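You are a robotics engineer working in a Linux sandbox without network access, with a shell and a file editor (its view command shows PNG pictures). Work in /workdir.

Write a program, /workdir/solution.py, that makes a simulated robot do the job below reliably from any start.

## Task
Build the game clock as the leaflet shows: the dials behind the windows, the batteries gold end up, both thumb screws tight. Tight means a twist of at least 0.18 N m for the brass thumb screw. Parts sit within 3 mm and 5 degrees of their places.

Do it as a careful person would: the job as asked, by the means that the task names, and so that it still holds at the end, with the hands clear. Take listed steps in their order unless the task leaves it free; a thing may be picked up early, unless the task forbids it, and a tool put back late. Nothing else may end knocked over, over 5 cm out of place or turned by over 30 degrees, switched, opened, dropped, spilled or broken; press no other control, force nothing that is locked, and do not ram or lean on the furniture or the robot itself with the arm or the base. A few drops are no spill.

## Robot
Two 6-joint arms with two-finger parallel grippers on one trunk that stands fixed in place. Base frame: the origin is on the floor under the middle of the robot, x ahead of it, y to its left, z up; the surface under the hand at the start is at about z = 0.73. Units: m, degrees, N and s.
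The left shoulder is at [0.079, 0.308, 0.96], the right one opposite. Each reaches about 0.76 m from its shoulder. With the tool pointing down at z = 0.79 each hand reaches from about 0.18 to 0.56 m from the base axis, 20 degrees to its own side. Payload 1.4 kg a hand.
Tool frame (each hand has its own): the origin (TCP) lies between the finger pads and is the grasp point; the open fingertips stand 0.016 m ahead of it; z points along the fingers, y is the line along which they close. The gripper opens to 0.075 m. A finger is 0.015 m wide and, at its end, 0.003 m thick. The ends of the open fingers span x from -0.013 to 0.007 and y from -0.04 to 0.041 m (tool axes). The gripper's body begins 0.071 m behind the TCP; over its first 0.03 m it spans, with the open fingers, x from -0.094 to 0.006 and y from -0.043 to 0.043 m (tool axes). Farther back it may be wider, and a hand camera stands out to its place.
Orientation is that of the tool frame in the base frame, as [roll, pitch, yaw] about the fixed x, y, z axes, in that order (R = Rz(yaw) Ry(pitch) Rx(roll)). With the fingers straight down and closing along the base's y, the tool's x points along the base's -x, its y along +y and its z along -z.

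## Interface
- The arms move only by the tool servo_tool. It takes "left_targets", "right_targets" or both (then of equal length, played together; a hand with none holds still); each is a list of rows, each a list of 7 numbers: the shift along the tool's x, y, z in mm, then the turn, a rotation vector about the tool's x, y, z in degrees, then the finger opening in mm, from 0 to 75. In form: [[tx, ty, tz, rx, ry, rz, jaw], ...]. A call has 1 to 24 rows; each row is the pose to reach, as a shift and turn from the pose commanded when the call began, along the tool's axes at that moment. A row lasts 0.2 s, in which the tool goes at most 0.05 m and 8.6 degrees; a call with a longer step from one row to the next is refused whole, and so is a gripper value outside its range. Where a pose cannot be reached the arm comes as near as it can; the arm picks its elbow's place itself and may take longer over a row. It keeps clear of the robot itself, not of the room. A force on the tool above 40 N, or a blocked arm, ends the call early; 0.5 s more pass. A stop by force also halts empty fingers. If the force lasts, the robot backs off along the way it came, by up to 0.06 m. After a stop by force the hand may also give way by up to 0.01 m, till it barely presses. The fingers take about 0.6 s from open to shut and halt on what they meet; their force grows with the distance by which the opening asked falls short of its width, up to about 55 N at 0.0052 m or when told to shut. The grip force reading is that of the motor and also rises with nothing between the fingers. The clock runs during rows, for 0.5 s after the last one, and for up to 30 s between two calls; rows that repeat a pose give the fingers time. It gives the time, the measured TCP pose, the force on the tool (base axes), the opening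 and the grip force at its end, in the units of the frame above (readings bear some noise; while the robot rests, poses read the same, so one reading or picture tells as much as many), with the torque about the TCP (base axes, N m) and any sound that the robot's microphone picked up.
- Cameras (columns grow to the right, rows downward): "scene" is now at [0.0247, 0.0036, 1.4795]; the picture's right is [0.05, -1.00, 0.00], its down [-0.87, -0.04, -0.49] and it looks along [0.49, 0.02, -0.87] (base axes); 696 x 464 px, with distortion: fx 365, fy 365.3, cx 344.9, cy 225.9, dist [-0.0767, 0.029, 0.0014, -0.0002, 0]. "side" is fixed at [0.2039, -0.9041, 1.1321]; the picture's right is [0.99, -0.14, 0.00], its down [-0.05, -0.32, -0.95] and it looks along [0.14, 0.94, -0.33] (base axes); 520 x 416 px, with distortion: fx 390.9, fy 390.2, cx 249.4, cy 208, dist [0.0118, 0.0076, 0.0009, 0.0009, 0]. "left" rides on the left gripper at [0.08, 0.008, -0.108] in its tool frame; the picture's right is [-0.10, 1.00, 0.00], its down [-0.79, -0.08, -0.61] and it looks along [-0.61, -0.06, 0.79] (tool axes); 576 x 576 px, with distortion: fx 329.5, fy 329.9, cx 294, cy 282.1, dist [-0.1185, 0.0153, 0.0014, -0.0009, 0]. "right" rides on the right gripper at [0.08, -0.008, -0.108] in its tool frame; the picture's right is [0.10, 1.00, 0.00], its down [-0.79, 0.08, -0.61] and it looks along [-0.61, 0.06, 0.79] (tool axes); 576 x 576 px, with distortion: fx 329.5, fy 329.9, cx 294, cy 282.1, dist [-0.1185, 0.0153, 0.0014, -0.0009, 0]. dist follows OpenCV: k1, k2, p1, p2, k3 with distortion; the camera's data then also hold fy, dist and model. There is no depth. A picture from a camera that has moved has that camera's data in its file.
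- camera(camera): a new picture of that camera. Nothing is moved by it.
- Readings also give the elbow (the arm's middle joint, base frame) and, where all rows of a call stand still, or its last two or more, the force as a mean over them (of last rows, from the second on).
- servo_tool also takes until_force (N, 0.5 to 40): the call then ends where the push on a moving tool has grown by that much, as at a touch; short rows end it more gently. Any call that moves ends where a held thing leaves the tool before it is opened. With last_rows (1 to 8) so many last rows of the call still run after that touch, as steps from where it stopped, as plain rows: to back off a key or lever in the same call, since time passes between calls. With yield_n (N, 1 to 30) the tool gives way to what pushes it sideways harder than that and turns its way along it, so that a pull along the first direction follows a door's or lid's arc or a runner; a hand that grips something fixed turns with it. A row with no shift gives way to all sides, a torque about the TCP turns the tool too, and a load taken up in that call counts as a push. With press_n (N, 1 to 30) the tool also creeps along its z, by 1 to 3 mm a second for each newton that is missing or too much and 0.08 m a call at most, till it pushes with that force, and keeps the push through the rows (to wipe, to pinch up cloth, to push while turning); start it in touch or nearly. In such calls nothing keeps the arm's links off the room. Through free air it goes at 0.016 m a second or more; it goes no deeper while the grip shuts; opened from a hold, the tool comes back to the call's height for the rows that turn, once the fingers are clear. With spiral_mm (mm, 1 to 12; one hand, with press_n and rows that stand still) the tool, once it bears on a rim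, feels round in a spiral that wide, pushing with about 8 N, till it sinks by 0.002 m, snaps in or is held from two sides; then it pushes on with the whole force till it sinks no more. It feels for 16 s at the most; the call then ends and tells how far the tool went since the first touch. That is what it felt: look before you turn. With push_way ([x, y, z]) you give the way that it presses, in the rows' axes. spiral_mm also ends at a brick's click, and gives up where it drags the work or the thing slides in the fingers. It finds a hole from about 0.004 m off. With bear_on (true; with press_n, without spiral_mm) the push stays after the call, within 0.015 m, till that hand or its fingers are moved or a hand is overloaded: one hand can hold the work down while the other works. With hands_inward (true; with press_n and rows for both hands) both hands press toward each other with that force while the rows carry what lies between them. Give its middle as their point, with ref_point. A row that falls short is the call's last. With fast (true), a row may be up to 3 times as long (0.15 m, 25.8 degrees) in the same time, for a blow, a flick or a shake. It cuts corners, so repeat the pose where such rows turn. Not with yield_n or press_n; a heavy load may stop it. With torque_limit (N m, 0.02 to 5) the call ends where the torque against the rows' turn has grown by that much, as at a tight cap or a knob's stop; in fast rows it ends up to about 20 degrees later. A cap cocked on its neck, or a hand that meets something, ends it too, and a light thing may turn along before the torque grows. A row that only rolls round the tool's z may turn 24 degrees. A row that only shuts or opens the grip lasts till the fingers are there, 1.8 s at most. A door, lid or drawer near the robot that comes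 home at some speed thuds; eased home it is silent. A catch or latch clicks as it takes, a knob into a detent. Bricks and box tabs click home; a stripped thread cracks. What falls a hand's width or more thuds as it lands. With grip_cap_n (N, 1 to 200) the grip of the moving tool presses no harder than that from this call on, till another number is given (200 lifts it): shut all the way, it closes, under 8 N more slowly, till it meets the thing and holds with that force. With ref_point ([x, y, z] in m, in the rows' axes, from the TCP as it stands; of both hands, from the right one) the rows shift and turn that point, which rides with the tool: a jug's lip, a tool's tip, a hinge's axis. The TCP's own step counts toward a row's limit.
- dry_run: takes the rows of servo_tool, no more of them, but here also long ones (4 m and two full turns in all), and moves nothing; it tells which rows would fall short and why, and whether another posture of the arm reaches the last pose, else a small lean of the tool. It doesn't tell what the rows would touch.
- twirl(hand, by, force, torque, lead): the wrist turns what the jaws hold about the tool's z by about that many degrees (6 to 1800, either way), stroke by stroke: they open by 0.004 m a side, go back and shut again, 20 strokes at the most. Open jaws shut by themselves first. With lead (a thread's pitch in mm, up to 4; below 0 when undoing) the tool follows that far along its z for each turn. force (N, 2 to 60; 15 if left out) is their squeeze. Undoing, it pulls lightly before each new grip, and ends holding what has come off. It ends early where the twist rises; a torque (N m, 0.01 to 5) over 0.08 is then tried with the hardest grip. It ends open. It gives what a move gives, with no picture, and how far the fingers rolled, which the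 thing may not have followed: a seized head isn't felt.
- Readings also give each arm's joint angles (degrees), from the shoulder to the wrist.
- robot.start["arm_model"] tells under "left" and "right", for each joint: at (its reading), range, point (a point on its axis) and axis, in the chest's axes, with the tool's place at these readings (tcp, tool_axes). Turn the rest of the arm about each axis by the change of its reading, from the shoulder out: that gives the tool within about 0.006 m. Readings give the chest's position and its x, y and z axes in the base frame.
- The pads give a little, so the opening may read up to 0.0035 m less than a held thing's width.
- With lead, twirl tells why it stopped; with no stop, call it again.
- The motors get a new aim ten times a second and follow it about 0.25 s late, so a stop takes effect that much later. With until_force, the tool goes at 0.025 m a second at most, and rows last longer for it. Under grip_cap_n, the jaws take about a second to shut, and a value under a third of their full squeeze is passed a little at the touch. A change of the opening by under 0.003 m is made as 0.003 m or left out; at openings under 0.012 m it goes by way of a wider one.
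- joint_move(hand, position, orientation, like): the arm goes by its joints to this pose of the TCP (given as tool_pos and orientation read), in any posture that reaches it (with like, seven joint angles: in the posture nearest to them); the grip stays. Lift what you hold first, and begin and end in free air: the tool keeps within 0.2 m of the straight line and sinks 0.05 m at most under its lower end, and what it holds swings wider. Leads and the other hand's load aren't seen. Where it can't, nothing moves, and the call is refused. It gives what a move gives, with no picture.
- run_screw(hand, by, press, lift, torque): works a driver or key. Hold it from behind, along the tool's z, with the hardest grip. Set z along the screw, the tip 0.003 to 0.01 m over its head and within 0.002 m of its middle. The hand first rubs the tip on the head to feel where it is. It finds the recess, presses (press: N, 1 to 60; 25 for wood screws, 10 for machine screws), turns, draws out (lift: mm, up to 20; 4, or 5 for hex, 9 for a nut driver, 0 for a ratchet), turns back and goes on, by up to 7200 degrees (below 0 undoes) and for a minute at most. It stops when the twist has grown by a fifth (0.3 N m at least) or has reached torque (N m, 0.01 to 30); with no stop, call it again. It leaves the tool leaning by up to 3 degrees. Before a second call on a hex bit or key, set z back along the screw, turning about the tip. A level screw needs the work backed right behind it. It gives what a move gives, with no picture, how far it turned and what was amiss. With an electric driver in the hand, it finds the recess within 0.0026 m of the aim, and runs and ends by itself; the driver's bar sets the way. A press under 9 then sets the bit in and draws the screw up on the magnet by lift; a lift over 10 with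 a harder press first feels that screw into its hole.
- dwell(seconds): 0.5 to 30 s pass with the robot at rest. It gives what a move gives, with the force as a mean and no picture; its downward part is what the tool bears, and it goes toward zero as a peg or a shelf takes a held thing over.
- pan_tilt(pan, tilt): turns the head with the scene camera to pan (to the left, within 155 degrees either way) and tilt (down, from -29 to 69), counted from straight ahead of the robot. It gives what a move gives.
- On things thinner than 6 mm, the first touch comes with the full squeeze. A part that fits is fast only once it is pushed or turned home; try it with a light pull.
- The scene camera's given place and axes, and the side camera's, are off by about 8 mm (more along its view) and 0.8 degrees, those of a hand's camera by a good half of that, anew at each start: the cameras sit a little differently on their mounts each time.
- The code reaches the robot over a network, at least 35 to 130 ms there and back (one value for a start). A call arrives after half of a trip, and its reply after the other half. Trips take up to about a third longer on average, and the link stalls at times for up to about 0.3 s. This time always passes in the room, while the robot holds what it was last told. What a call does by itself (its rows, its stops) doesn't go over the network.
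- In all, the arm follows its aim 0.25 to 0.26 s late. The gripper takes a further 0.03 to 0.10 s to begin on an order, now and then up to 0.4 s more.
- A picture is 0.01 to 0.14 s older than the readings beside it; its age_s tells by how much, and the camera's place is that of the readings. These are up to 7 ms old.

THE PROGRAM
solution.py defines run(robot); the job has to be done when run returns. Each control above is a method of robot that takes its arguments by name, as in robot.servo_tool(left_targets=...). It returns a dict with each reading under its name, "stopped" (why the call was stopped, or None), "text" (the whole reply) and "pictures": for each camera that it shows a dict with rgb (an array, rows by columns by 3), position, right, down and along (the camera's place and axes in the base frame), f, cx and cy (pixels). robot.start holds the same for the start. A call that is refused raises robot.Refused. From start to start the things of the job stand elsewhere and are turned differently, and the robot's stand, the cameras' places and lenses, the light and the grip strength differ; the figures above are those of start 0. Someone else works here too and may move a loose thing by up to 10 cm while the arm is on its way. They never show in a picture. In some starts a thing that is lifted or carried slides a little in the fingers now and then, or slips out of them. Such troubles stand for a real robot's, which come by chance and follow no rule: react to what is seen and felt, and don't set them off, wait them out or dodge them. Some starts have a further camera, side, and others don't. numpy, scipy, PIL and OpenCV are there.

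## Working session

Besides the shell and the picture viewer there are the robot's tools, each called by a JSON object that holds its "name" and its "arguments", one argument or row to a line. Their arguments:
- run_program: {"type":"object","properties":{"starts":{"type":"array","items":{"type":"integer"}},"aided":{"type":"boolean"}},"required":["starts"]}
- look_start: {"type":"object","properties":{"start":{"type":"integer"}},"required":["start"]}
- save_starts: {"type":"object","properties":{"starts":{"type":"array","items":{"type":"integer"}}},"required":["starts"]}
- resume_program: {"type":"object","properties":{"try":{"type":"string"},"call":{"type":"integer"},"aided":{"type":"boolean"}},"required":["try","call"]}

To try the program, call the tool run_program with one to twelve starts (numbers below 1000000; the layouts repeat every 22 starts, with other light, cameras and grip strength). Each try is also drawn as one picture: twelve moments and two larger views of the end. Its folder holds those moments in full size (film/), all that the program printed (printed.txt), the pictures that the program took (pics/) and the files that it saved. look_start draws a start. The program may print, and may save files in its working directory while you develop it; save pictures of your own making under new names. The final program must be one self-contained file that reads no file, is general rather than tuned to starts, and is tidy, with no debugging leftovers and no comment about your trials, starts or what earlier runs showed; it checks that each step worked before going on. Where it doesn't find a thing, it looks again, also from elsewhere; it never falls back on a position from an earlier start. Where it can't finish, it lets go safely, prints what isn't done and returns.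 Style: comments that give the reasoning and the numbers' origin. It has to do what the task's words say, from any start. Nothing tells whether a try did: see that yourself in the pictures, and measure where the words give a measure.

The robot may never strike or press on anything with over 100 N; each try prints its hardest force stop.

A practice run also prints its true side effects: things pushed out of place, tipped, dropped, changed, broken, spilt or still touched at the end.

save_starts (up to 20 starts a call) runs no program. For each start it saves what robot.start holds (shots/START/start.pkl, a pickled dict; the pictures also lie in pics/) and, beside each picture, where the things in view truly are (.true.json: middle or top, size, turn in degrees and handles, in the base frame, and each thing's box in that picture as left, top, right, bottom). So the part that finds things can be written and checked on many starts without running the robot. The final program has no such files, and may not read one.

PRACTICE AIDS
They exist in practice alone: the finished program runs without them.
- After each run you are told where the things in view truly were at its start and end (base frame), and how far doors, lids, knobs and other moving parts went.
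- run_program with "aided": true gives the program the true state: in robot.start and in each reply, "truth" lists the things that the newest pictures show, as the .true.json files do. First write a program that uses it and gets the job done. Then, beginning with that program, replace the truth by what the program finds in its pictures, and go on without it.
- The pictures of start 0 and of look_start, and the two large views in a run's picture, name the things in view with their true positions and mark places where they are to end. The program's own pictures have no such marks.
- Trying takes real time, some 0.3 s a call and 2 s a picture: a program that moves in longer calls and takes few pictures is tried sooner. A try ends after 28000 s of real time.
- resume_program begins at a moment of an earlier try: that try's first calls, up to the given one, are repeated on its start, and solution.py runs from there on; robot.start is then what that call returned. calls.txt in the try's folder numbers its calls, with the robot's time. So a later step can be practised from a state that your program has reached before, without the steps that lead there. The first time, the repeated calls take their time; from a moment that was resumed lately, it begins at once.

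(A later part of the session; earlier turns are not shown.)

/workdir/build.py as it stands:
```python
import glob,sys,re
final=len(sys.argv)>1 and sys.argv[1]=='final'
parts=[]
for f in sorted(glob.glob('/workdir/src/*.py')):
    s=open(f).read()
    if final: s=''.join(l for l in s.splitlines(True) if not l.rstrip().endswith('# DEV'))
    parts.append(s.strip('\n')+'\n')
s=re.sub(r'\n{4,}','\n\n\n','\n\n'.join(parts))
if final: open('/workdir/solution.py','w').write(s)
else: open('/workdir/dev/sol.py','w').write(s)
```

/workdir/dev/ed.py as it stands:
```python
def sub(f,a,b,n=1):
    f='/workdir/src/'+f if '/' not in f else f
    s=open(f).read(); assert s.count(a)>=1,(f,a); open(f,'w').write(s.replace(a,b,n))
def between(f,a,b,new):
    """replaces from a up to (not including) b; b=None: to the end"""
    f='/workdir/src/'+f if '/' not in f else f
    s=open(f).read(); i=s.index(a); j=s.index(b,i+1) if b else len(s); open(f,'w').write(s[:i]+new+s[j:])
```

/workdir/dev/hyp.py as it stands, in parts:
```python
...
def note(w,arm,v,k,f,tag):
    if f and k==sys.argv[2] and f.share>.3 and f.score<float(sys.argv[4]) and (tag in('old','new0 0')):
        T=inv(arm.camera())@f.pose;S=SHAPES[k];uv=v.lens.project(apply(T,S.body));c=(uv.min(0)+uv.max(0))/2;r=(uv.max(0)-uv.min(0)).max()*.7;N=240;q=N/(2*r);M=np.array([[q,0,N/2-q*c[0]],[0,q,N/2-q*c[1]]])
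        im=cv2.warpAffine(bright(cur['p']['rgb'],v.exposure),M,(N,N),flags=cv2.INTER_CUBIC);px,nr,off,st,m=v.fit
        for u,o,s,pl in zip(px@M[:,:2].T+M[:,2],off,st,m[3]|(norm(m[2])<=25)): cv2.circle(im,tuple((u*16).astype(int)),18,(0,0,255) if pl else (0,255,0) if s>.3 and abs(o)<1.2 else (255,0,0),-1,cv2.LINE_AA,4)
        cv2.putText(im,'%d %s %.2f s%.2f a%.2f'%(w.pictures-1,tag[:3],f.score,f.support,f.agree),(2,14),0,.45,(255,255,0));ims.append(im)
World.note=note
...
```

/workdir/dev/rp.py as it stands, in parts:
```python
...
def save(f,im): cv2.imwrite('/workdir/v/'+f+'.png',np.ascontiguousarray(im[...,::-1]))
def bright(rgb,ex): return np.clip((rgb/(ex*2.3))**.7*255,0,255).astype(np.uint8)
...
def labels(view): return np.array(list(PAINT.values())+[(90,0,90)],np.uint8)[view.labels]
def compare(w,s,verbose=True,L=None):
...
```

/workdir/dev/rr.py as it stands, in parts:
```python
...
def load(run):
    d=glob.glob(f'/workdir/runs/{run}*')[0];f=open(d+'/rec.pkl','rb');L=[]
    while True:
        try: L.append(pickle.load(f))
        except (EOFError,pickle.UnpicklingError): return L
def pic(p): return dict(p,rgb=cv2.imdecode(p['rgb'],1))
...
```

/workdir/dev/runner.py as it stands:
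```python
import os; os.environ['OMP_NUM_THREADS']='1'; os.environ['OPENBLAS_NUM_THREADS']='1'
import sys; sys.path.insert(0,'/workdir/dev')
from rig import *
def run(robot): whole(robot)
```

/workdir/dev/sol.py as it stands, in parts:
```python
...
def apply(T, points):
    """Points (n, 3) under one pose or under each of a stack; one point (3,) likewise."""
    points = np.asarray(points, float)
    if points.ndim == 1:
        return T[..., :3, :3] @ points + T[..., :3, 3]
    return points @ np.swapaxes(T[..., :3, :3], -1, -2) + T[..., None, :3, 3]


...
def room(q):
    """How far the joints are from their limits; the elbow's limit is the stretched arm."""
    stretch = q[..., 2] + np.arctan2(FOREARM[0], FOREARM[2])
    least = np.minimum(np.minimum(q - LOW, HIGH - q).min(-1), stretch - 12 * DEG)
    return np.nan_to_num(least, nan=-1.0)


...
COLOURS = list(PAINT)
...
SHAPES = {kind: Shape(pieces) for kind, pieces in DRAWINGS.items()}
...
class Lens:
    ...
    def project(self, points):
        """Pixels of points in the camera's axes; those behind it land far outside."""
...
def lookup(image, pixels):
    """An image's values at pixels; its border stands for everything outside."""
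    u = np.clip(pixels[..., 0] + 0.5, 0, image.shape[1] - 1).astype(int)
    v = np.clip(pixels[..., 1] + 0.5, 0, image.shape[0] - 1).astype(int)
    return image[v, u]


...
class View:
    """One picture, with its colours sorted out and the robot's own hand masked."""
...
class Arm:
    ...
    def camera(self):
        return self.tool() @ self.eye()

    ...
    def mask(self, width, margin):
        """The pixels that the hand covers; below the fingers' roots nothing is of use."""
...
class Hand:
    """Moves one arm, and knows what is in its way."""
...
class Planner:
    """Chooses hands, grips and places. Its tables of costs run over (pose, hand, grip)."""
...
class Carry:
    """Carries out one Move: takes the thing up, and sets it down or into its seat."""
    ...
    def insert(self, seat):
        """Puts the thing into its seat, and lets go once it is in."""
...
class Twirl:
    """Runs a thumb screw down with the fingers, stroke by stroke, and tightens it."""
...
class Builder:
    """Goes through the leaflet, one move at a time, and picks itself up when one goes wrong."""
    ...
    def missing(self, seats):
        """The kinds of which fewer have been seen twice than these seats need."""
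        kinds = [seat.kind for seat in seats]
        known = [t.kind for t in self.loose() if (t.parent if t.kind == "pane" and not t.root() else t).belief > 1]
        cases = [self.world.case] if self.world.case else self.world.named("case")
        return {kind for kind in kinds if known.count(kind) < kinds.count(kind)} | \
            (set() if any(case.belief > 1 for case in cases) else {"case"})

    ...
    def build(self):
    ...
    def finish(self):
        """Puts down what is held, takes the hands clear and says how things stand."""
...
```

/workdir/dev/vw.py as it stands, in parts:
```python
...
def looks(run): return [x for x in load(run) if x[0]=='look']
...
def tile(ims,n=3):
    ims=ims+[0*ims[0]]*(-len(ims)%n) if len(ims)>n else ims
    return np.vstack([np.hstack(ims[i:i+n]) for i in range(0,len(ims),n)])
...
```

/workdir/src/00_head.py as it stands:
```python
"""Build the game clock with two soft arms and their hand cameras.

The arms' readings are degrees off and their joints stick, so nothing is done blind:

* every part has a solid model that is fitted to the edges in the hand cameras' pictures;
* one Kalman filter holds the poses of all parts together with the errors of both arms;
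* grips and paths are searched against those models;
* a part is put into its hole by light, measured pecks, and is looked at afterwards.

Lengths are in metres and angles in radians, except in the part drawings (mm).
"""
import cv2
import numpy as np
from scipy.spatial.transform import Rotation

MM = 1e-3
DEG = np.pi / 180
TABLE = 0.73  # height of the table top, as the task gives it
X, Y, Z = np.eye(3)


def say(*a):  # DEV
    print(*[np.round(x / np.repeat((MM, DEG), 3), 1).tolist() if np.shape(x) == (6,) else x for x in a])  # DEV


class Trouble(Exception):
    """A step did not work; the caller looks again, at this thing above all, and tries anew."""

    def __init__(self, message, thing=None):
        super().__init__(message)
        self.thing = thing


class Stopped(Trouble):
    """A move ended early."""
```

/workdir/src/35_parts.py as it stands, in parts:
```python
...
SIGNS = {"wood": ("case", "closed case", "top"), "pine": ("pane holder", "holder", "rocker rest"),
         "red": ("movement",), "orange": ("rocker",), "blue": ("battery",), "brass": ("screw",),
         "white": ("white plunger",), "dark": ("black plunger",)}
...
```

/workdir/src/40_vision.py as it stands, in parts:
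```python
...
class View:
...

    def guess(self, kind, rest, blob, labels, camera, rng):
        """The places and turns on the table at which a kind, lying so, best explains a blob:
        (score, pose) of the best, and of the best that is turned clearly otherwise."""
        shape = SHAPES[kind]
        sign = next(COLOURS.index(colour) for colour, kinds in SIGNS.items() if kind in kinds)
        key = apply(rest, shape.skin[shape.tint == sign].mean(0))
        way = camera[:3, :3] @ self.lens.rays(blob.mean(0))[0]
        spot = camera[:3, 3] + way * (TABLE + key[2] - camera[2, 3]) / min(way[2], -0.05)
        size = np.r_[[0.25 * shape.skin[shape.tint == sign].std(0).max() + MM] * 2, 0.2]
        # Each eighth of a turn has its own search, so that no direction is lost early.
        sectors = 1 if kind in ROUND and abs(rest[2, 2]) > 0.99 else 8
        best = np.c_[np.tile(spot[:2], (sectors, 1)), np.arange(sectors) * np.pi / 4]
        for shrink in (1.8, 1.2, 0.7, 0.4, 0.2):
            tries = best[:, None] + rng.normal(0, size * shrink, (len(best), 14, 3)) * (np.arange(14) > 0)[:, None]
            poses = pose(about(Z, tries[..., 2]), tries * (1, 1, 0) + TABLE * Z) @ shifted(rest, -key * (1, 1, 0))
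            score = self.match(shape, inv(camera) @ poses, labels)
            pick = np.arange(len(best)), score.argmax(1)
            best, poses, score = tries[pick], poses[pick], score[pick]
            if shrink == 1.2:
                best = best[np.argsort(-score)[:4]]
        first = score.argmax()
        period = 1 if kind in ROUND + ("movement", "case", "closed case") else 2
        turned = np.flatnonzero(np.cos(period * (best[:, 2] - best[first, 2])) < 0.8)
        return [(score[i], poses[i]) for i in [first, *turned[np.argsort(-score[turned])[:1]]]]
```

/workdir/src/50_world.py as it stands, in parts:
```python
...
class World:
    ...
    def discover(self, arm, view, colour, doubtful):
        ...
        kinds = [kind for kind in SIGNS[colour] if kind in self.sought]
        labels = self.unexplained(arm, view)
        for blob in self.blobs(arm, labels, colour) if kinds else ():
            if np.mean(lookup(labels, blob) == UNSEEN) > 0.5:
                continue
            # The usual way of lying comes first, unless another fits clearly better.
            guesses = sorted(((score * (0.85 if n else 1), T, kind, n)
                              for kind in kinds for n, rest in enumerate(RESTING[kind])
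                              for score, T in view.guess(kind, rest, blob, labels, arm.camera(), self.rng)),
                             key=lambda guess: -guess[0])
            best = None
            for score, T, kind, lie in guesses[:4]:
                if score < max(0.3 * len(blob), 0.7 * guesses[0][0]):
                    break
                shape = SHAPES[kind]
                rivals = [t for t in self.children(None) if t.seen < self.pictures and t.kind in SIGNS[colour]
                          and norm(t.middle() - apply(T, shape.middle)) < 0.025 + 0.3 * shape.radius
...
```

```bash
cd /workdir; python - <<'E'
import sys; sys.path.insert(0,'dev')
from ed import *
sub('00_head.py',"if np.shape(x) == (6,) else","if getattr(x, 'shape', 0) == (6,) else")
E
cat > dev/mock.py <<'E'
"""mock.py run [checkpoint] : plays the job from a checkpoint with an ideal arm and perfect sight"""
from rr import *
import re
def ideal():
    def send(self,aims,**o):
        self.calls=getattr(self,'calls',0)+1+len(aims)//24;self.reply['time_s']+=.2*len(aims)+.6
        self.aim=aims[-1]
    def follow(self,path,free=True,**o):
        path=np.array(path)
        if room(path).min() < -DEG: raise Trouble("a move is out of reach")
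        send(self,list(path));self.arm.q=path[-1].copy();self.reply[self.arm.name+'_ft_torque']=[0,0,.5 if o.get('torque_limit') or len(path)==1 else 0]
        return np.zeros(6)
    def grip(self,w,**o):
        self.jaw=w;self.arm.width=w if w else getattr(self,'want',0)
    def look(self):
        w=self.world;w.pictures+=1
        for t in w.things: t.seen,t.hidden,t.belief=w.pictures,False,4
    Hand.send,Hand.follow,Hand.grip,Hand.look=send,follow,grip,look
    Hand.sync=lambda s:None
    i0=Carry.__init__
    def init(s,w,m,t): i0(s,w,m,t);m.hand.want=m.width
    Carry.__init__=init
    t0=Twirl.__init__
    def tinit(s,*a): t0(s,*a);s.hand.want=.022
    Twirl.__init__=tinit
    Builder.seek=lambda s,seats:(_ for _ in ()).throw(Trouble('missing %s'%s.missing(seats))) if s.missing(seats) else None
    Builder.PATIENCE=5
def restore(path):
    b,n=pickle.load(open(path,'rb'))
    for t in b.world.things: t.shape=SHAPES[t.kind]
    old=b.seats;b.planner=Planner(b.world,b.hands);b.seats=b.planner.seats
    for s,o in zip(b.seats,old): s.thing,s.twist=o.thing,o.twist
    return b
def cp(run,n=None):
    d=glob.glob(f'/workdir/runs/{run}*')[0] if not os.path.isdir(f'/workdir/runs/{run}') else f'/workdir/runs/{run}'
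    return d+'/c%d.pkl'%(n or min(int(re.findall(r'c(\d+).pkl',f)[0]) for f in glob.glob(d+'/c*.pkl')))
if __name__=='__main__':
    ideal();verbose='v' in sys.argv
    if not verbose:
        s0=sol.say;sol.say=lambda *a:None if str(a[0]).startswith('  ') else s0(*a)
    for r in [a for a in sys.argv[1:] if a!='v']:
        r,*n=r.split(':');b=restore(cp(r,*map(int,n)));t=time.time();print('#####',r,compare(b.world,int(r.split('start')[1]),False))
        for x in b.world.things: x.belief=max(x.belief,2)
        b.build();b.finish();print('cpu %.0f'%(time.time()-t))
E
python build.py; cd dev; python mock.py 028_start0 2>&1 | tail -40 & python mock.py 028_start3 > /tmp/m3.txt 2>&1; wait; tail -40 /tmp/m3.txt
```

```text
##### 028_start0 []
facing 47.6
site (array([ 0.44, -0.04]), -75, [])
case right cost 0.0 0 tilt 20/20 skew 0 t 182.0
pane left cost 1.0 0 tilt 20/20 skew 0 t 207.1
movement left cost 0.6 0 tilt 10/10 skew 0 t 240.5
movement right cost 0.5 0 tilt 0/0 skew 0 t 208.39999999999998
rocker right cost 0.9 0 tilt 0/0 skew 0 t 244.4
battery left cost 0.5 6 tilt 20/20 skew 0 t 280.09999999999997
battery right cost 0.6 6 tilt 20/20 skew 0 t 273.20000000000005
top right cost 1.2 0 tilt 30/30 skew 0 t 299.4000000000001
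black plunger left cost 0.1 2 tilt 10/10 skew 0 t 314.9
white plunger right cost 0.0 0 tilt 0/0 skew 0 t 326.0000000000001
screw left cost 0.3 10 tilt 49/20 skew 0 t 344.09999999999997
screw left cost 0.9 1 tilt 27/40 skew 0 t 372.09999999999997
twirl left tilt 0 stroke 150 t 395.3
twirl right tilt 0 stroke 150 t 358.6000000000002
The clock is built; its screws took 0.43 and 0.43 N m.
cpu 18
##### 028_start3 ['MISS battery', 'rocker [-0.8 -1.4  2.1] yaw 0.4 tilt 90.0 b4', 'screw [ 0.3 -0.7 -0.2] yaw 0.0 tilt -4.2 b4']
facing 13.3
site (array([0.4, 0.2]), 45, [])
case left cost 0.0 0 tilt 0/0 skew 0 t 266.9
pane left cost 1.1 0 tilt 20/20 skew 0 t 294.30000000000007
movement left cost 0.8 0 tilt 10/10 skew 0 t 329.7000000000001
Trouble: the left arm finds no free way.
movement left cost 0.4 0 tilt 10/10 skew 0 t 340.5000000000001
movement left cost 1.5 0 tilt 30/30 skew 0 t 359.9000000000001
site None
Trouble: there is no way to bring the rocker to its place.
site None
Trouble: there is no way to bring the rocker to its place.
site None
Trouble: there is no way to bring the rocker to its place.
site None
Trouble: there is no way to bring the rocker to its place.
site None
Trouble: there is no way to bring the rocker to its place.
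Giving up on the rocker (part 4).
Not done: the rocker is not in; the battery is not in; the battery is not in; the top is not in; the black plunger is not in; the white plunger is not in; the screw is not in; the screw is not in
cpu 44
```

```bash
cd /workdir/dev; cat > where.py <<'E'
"""where.py run x y z [size] : crops of all looks that show a point (estimated frame), with overlays"""
from vw import *
L=looks(sys.argv[1]);p0=np.array(list(map(float,sys.argv[2:5])));size=float(sys.argv[5]) if len(sys.argv)>5 else .06;ims=[]
lo,hi=(map(int,sys.argv[6].split('-')) if len(sys.argv)>6 else (0,999))
for i,x in enumerate(L):
    if not lo<=i<=hi: continue
    arms=pickle.loads(x[4])[0];a=arms[x[1]=='right'];c=apply(inv(a.camera()),p0);uv=a.lens.project(c)
    if c[2]<.03 or lookup(a.mask(a.width,0),uv): continue
    p=pic(x[2]);v=View(p,a.lens,a.exposure);n=int(size*330/c[2])
    im=np.vstack([cv2.resize(cv2.getRectSubPix(I,(2*n,2*n),tuple(map(float,uv))),(160,160),interpolation=cv2.INTER_CUBIC) for I in(bright(p['rgb'],v.exposure),labels(v))])
    cv2.putText(im,'%d %s %.2f'%(i,x[1][0],c[2]),(2,12),0,.45,(255,255,255));ims.append(im)
save('a',tile(ims[:30],10))
E
python where.py 028_start3 0.351 0.249 0.755
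```

```text
(no output)
```

View /workdir/v/a.png

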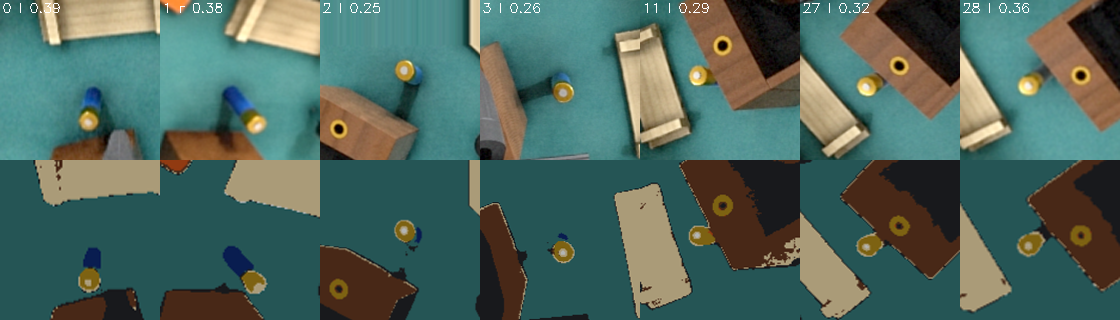

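```bash
cd /workdir/dev; python vw.py 028_start3 0 1 2 | cut -c1-150
```

```text
42 looks
look 0
     top new0 0 sc 0.92 sup 0.92 ag 0.84 sp 0.00 sh 0.94 [ 4.11 -8.39  6.84  1.37  1.91  2.51]
     holder new0 0 sc 1.00 sup 1.00 ag 0.95 sp 0.00 sh 0.70 [ 0.58 -3.75  4.43  0.03  0.44 -0.8 ]
     pane holder new0 0 sc 0.47 sup 0.47 ag 0.99 sp 0.00 sh 0.60 [-2.35  2.82  7.67  0.12 -0.63  2.15]
     holder new0 0 sc 0.50 sup 0.67 ag 0.99 sp 0.11 sh 1.00 [-0.39  6.33 -3.94 -0.19 -0.35 -1.56]
     pane holder new0 0 sc 0.88 sup 0.88 ag 0.98 sp 0.00 sh 1.00 [-4.04  5.57  4.8  -0.32 -0.44 -2.14]
     holder new0 0 sc 0.94 sup 0.95 ag 0.91 sp 0.02 sh 0.87 [10.65  0.04 -7.32  1.21  0.13 -1.27]
     pane holder new0 0 sc 0.46 sup 0.48 ag 0.95 sp 0.03 sh 0.76 [-8.29 -1.59 -5.16 -0.87 -0.13  2.25]
     rocker rest new0 0 sc 0.96 sup 0.96 ag 0.87 sp 0.00 sh 1.00 [-3.05  0.28  2.07  0.25 -0.02  0.27]
     movement new1 0 sc -0.55 sup 0.19 ag 0.63 sp 0.39 sh 1.00 [-2.04 -0.06  5.3  -0.01 -0.76 -0.  ]
     movement new0 0 sc 0.51 sup 0.87 ag 0.85 sp 0.20 sh 1.00 [ 1.62 -0.08 -1.06 -0.14  0.26  1.01]
     rocker new0 0 sc 0.64 sup 0.64 ag 0.80 sp 0.00 sh 1.00 [ 0.02  1.36 -0.25 -0.07 -0.01 -0.28]
     rocker new1 0 sc 0.89 sup 0.89 ag 0.93 sp 0.00 sh 1.00 [-0.55  0.23  0.06  0.07 -0.13 -0.02]
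     battery new0 0 sc 0.66 sup 0.66 ag 0.71 sp 0.00 sh 1.00 [ 0.37 -0.31  0.14  0.03  0.16  0.51]
     battery new0 0 sc 0.81 sup 0.81 ag 0.70 sp 0.00 sh 0.80 [-0.77  0.26 -0.04 -0.2   0.02 -0.11]
     screw new0 0 sc 0.86 sup 0.86 ag 0.92 sp 0.00 sh 1.00 [ 0.74 -0.55 -0.26 -1.45 -0.54 -0.29]
     screw new1 0 sc 0.72 sup 0.72 ag 0.65 sp 0.00 sh 1.00 [ 0.04 -0.2  -1.92  0.74  0.18 -0.02]
     screw new0 0 sc 0.73 sup 0.73 ag 0.80 sp 0.00 sh 1.00 [ 0.96  0.08 -0.8  -0.58 -2.56 -1.08]
     screw new1 0 sc 0.80 sup 0.80 ag 0.63 sp 0.00 sh 1.00 [ 0.45 -0.06 -1.03  0.2   1.65 -0.01]
     screw new0 0 sc 0.51 sup 0.59 ag 0.47 sp 0.00 sh 1.00 [-0.59 -1.18  2.36 -0.3   0.86  0.36]
     white plunger new0 0 sc -0.16 sup 0.46 ag 1.00 sp 0.33 sh 1.00 [ 0.2  -0.26  0.    0.01  0.    0.05]
     white plunger new1 0 sc -0.20 sup 0.52 ag 0.90 sp 0.38 sh 1.00 [ 1.   -0.03  0.06 -0.01 -4.71 -1.35]
     white plunger new1 0 sc -0.18 sup 0.57 ag 0.97 sp 0.40 sh 0.98 [-0.82  0.35 -1.13 -0.   -0.05 -0.01]
     white plunger new2 0 sc -0.34 sup 0.53 ag 1.00 sp 0.46 sh 0.92 [ 0.58 -3.43  0.    0.01 -0.01 -0.04]
     black plunger new0 0 sc 1.00 sup 1.00 ag 0.81 sp 0.00 sh 1.00 [-0.46 -1.27 -0.21  0.03 -0.05  0.41]
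     black plunger new2 0 sc 0.95 sup 0.95 ag 0.87 sp 0.00 sh 1.00 [-0.65  1.29 -0.17  0.   -0.03 -0.06]
     black plunger new1 0 sc 0.84 sup 0.84 ag 0.88 sp 0.01 sh 1.00 [ 1.84 -0.45  1.89 -0.03 -3.06 -0.88]
     black plunger new1 0 sc 0.89 sup 0.89 ag 0.88 sp 0.02 sh 1.00 [-2.78 -0.28  1.25 -0.04  5.    1.43]
look 1
     top old sc 1.00 sup 1.00 ag 0.82 sp 0.00 sh 0.09 [-5.91  8.34  4.64 -0.07  1.87 -4.44]
     pane holder old sc 0.11 sup 0.70 ag 1.00 sp 0.31 sh 0.27 [  8.04 -34.33  25.18  -1.69  -1.76  -1.68]
     holder old sc 0.98 sup 0.98 ag 0.95 sp 0.00 sh 1.00 [-33.91   1.89   6.62   4.33   2.44  -4.07]
     rocker rest old sc -0.04 sup 0.38 ag 0.40 sp 0.15 sh 0.90 [-1.26 -2.13  0.93  0.07  0.2   0.05]
     battery old sc -1.92 sup 0.14 ag -1.48 sp 0.04 sh 1.00 [-2.8  -0.51  1.55  0.3   0.03  1.42]
     black plunger old sc -1.51 sup 0.08 ag -0.49 sp 0.30 sh 0.74 [ 0.91 -0.59 -5.8  -0.77  0.07 -0.44]
     screw old sc -1.94 sup 0.05 ag -1.26 sp 0.11 sh 1.00 [-0.03  0.33 -0.63 -0.08 -0.13  0.03]
     top old sc -1.71 sup 0.31 ag -0.29 sp 0.61 sh 0.06 [ 0.01  0.4   1.17 -0.03  0.26 -0.07]
     pane holder old sc 0.18 sup 0.71 ag 1.00 sp 0.29 sh 0.30 [  0.96   2.61 -35.48   0.97   2.82   0.2 ]
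     rocker rest old sc -0.07 sup 0.34 ag 0.40 sp 0.15 sh 0.90 [-1.25 -2.13  0.92  0.07  0.2   0.05]
     battery old sc -1.92 sup 0.14 ag -1.48 sp 0.04 sh 1.00 [-2.8  -0.51  1.61  0.31  0.04  1.14]
     black plunger old sc -1.50 sup 0.08 ag -0.48 sp 0.30 sh 0.74 [ 0.93 -0.6  -5.82 -0.77  0.07 -0.45]
     screw old sc -1.94 sup 0.05 ag -1.26 sp 0.11 sh 1.00 [-0.02  0.32 -0.61 -0.09 -0.12  0.03]
     case new0 0 sc 0.41 sup 0.88 ag 0.83 sp 0.00 sh 0.75 [ -9.44   9.1  -21.9    0.26  -3.28 -16.12]
     case new0 0 sc 0.54 sup 0.54 ag 0.79 sp 0.00 sh 0.73 [  7.54   3.36 -11.06   0.14   1.9   -4.1 ]
     rocker rest new0 0 sc 0.96 sup 0.96 ag 0.94 sp 0.00 sh 1.00 [-5.96  1.   -8.81 -0.25 -1.49 -0.33]
     holder new0 0 sc 0.84 sup 0.84 ag 0.71 sp 0.00 sh 0.45 [ -1.74 -11.44  -1.72  -0.24  -0.1    9.18]
     pane holder new0 0 sc 1.00 sup 1.00 ag 0.94 sp 0.00 sh 0.37 [-5.43 -6.34 -5.36 -0.99 -0.12  6.97]
     rocker rest new0 0 sc 0.45 sup 0.77 ag 0.89 sp 0.18 sh 0.49 [ 0.77 -4.52 -0.12 -0.02 -0.01  1.72]
     holder new0 0 sc 0.84 sup 0.84 ag 0.78 sp 0.00 sh 0.43 [  2.69 -14.64  -2.12   0.42  -0.09 -12.93]
     movement new0 0 sc 0.53 sup 0.83 ag 0.85 sp 0.01 sh 1.00 [ 4.04 -0.69 -3.09 -2.89 -0.24  1.42]
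     rocker new0 0 sc 0.91 sup 0.91 ag 0.93 sp 0.00 sh 1.00 [ 2.46  1.34  0.04  0.15  0.05 -0.42]
     battery new0 0 sc 0.77 sup 0.77 ag 0.68 sp 0.00 sh 1.00 [ 0.31  0.52 -0.71  0.24  0.9  -0.29]
     screw new0 0 sc 0.79 sup 0.79 ag 0.72 sp 0.00 sh 1.00 [-0.03 -0.42  1.23  1.49  0.78  0.28]
     white plunger new0 0 sc 1.00 sup 1.00 ag 0.94 sp 0.00 sh 1.00 [-0.82 -0.46  0.39  0.09  0.1  -0.06]
     black plunger new0 0 sc 0.94 sup 0.94 ag 0.65 sp 0.00 sh 1.00 [-1.24 -2.42 -0.61 -0.08  0.09 -4.72]
     black plunger new1 0 sc 0.93 sup 0.93 ag 0.85 sp 0.00 sh 1.00 [ 0.83 -0.32  0.48 -0.05 -0.47 -0.13]
     black plunger new1 0 sc 0.92 sup 0.92 ag 0.77 sp 0.00 sh 1.00 [-5.59 -0.79  1.89 -0.04  8.86  2.53]
     black plunger new2 0 sc 1.00 sup 1.00 ag 0.84 sp 0.00 sh 1.00 [-0.8   0.6   0.04  0.   -0.02  0.04]
look 2
     top old sc 0.81 sup 1.00 ag 0.97 sp 0.11 sh 0.16 [-3.28 -0.83  1.36  0.25  0.29 -0.08]
     pane holder old sc 0.96 sup 0.96 ag 0.97 sp 0.00 sh 0.46 [ 0.5  -0.04  0.35 -0.06 -0.    0.04]
     rocker rest old sc -1.72 sup 0.80 ag 1.00 sp 1.28 sh 0.06 [-3.03  0.96 -0.48  0.22  0.16 -0.15]
     battery old sc 0.80 sup 0.80 ag 0.79 sp 0.00 sh 1.00 [-0.78 -1.36 -0.13 -0.19  0.04 -0.19]
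     battery old sc -1.99 sup 0.05 ag -1.49 sp 0.00 sh 0.65 [-0.05 -0.62  0.39 -0.    0.01  0.11]
     black plunger old sc 0.46 sup 0.52 ag 0.95 sp 0.05 sh 1.00 [-5.66 -0.35  1.24 -0.14  0.04  1.13]
     screw old sc 0.86 sup 0.86 ag 0.90 sp 0.01 sh 1.00 [-0.69  0.23  0.48 -1.24  1.13  0.61]
     top old sc 0.81 sup 1.00 ag 0.98 sp 0.11 sh 0.16 [-3.82 -0.15  1.91  0.35 -0.02 -0.05]
     pane holder old sc 0.95 sup 0.95 ag 0.95 sp 0.00 sh 0.47 [-0.4  -1.61 -0.08  0.19 -0.01 -0.34]
     rocker rest old sc -1.68 sup 0.84 ag 1.00 sp 1.28 sh 0.07 [-0.3   1.4   0.01 -0.02  0.02 -0.28]
     battery old sc -1.97 sup 0.02 ag -1.44 sp 0.00 sh 0.82 [0. 0. 0. 0. 0. 0.]
     black plunger old sc 0.47 sup 0.51 ag 0.96 sp 0.04 sh 1.00 [-6.45  3.22  0.05 -0.05  0.03  0.97]
     case new0 0 sc 0.66 sup 0.70 ag 0.83 sp 0.04 sh 1.00 [ 4.59 -4.15 -0.38 -0.11 -0.08  1.81]
     case new0 0 sc 0.72 sup 0.75 ag 0.73 sp 0.04 sh 1.00 [-4.9   1.16 -0.4   0.08  0.08  1.86]
     holder new0 0 sc 0.98 sup 0.98 ag 0.94 sp 0.00 sh 0.98 [ 3.6   2.06  1.   -0.12  0.1   0.04]
     pane holder new0 0 sc 0.40 sup 0.40 ag 0.80 sp 0.00 sh 0.95 [-0.97  0.16  2.13  0.18 -0.17 -2.05]
     battery new0 0 sc 0.57 sup 0.63 ag 0.48 sp 0.00 sh 1.00 [ 0.17  0.05 -0.04 -0.13  0.21 -0.01]
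     black plunger new0 0 sc -0.09 sup 0.20 ag 0.46 sp 0.12 sh 1.00 [-0.3  -0.15  0.01 -0.01 -0.01 -0.  ]
     black plunger new1 0 sc -0.46 sup 0.16 ag 0.76 sp 0.33 sh 1.00 [-0.99  0.62 -2.22 -0.    5.58  1.6 ]
     black plunger new1 0 sc -0.34 sup 0.14 ag 0.59 sp 0.26 sh 1.00 [ 2.47 -0.86  3.09  0.03 -6.36 -1.82]
     black plunger new0 0 sc 1.00 sup 1.00 ag 0.85 sp 0.00 sh 1.00 [-0.05  0.07 -0.25  0.08 -0.01  0.08]
     black plunger new2 0 sc 0.76 sup 0.80 ag 0.94 sp 0.04 sh 1.00 [-1.04  1.67 -0.21  0.01  0.02  0.06]
     black plunger new1 0 sc 0.63 sup 0.68 ag 0.93 sp 0.04 sh 1.00 [-0.23 -0.2   0.88 -0.03  0.39  0.11]
     black plunger new0 0 sc -0.31 sup 0.27 ag 0.38 sp 0.22 sh 1.00 [-0.73  2.71  0.02 -0.04 -0.    0.01]
     black plunger new1 0 sc -0.38 sup 0.06 ag 0.72 sp 0.24 sh 1.00 [ 0.3  -0.56  2.01  0.01  1.78  0.51]
     black plunger new1 0 sc -1.90 sup 0.14 ag 0.35 sp 0.94 sh 1.00 [-1.35  1.08 -3.8  -0.01  1.22  0.35]
     black plunger new0 0 sc -0.44 sup 0.26 ag 0.25 sp 0.22 sh 1.00 [-3.16  4.94 -0.01 -0.01 -0.01  0.05]
     black plunger new1 0 sc -0.20 sup 0.19 ag 0.55 sp 0.21 sh 1.00 [ 1.51  0.22 -0.71  0.01  0.67  0.2 ]
     black plunger new1 0 sc -0.69 sup 0.15 ag 0.22 sp 0.28 sh 1.00 [-4.15 -0.22  0.68 -0.01 -1.49 -0.43]
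     black plunger new2 0 sc -0.78 sup 0.19 ag 0.22 sp 0.34 sh 1.00 [ 1.95 -5.04  0.06  0.03  0.   -0.02]
```

View /workdir/v/a.png

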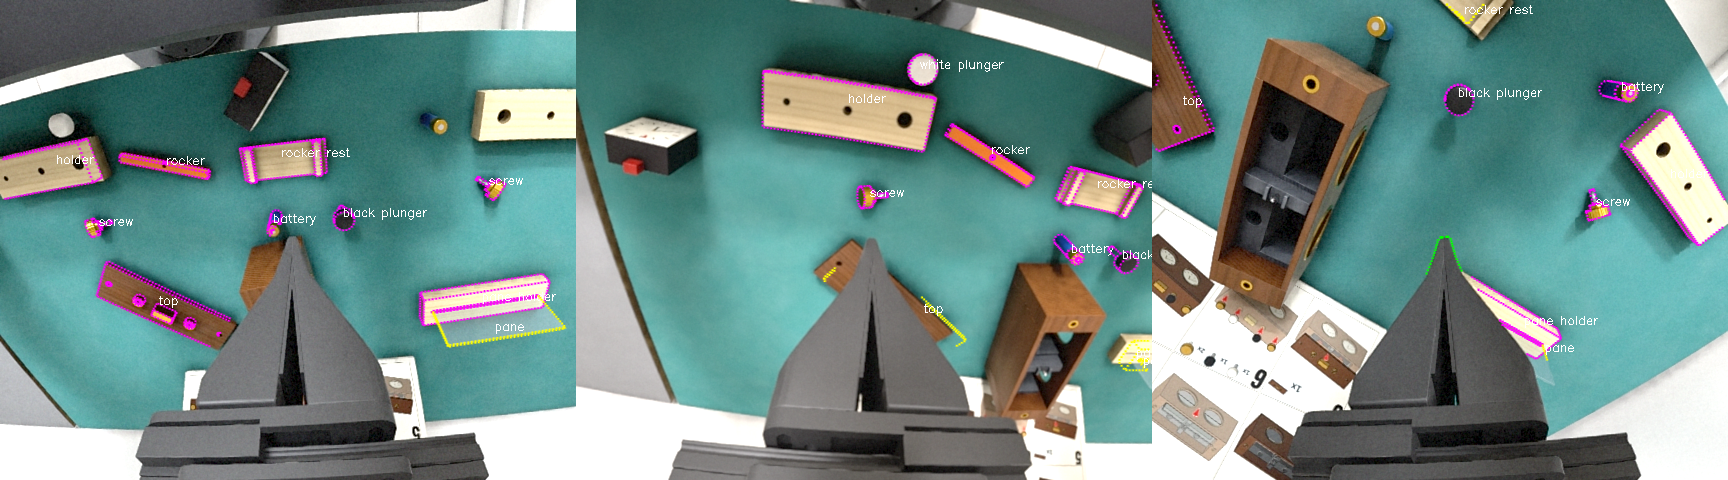

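```bash
cd /workdir; python - <<'E'
import sys; sys.path.insert(0,'dev')
from ed import *
sub('35_parts.py','"brass": ("screw",),','"brass": ("screw", "battery"),')
sub('40_vision.py','def guess(self, kind, rest, blob, labels, camera, rng):','def guess(self, kind, rest, colour, blob, labels, camera, rng):')
sub('40_vision.py','''        shape = SHAPES[kind]
        sign = next(COLOURS.index(colour) for colour, kinds in SIGNS.items() if kind in kinds)
''','''        shape, sign = SHAPES[kind], COLOURS.index(colour)
''')
sub('50_world.py','view.guess(kind, rest, blob,','view.guess(kind, rest, colour, blob,')
E
python build.py; cd dev; python vw.py 028_start3 2 3 11 27 28 | grep -E "look|battery"| cut -c1-150; cd ..; cp dev/runner.py solution.py
```

```text
42 looks
look 2
     battery old sc 0.80 sup 0.80 ag 0.79 sp 0.00 sh 1.00 [-0.78 -1.36 -0.13 -0.19  0.04 -0.19]
     battery old sc -1.99 sup 0.05 ag -1.49 sp 0.00 sh 0.65 [-0.05 -0.62  0.39 -0.    0.01  0.11]
     battery old sc -1.97 sup 0.02 ag -1.44 sp 0.00 sh 0.82 [0. 0. 0. 0. 0. 0.]
     battery new0 0 sc 0.57 sup 0.63 ag 0.48 sp 0.00 sh 1.00 [ 0.17  0.05 -0.04 -0.13  0.21 -0.01]
     battery new0 0 sc 0.57 sup 0.63 ag 0.49 sp 0.00 sh 1.00 [-0.47  0.6  -0.04 -0.13  0.16  0.03]
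look 3
look 11
     battery new0 0 sc 0.91 sup 0.91 ag 0.68 sp 0.00 sh 0.52 [ 0.    0.63 -0.03  0.03 -0.05  0.12]
look 27
     battery new0 0 sc 0.88 sup 0.88 ag 0.57 sp 0.00 sh 0.68 [-0.91 -0.01 -0.02 -0.01  0.03  0.28]
look 28
     battery new0 0 sc 0.45 sup 0.68 ag 0.32 sp 0.00 sh 0.95 [-1.41  0.08 -0.02  0.    0.03 -0.13]
```

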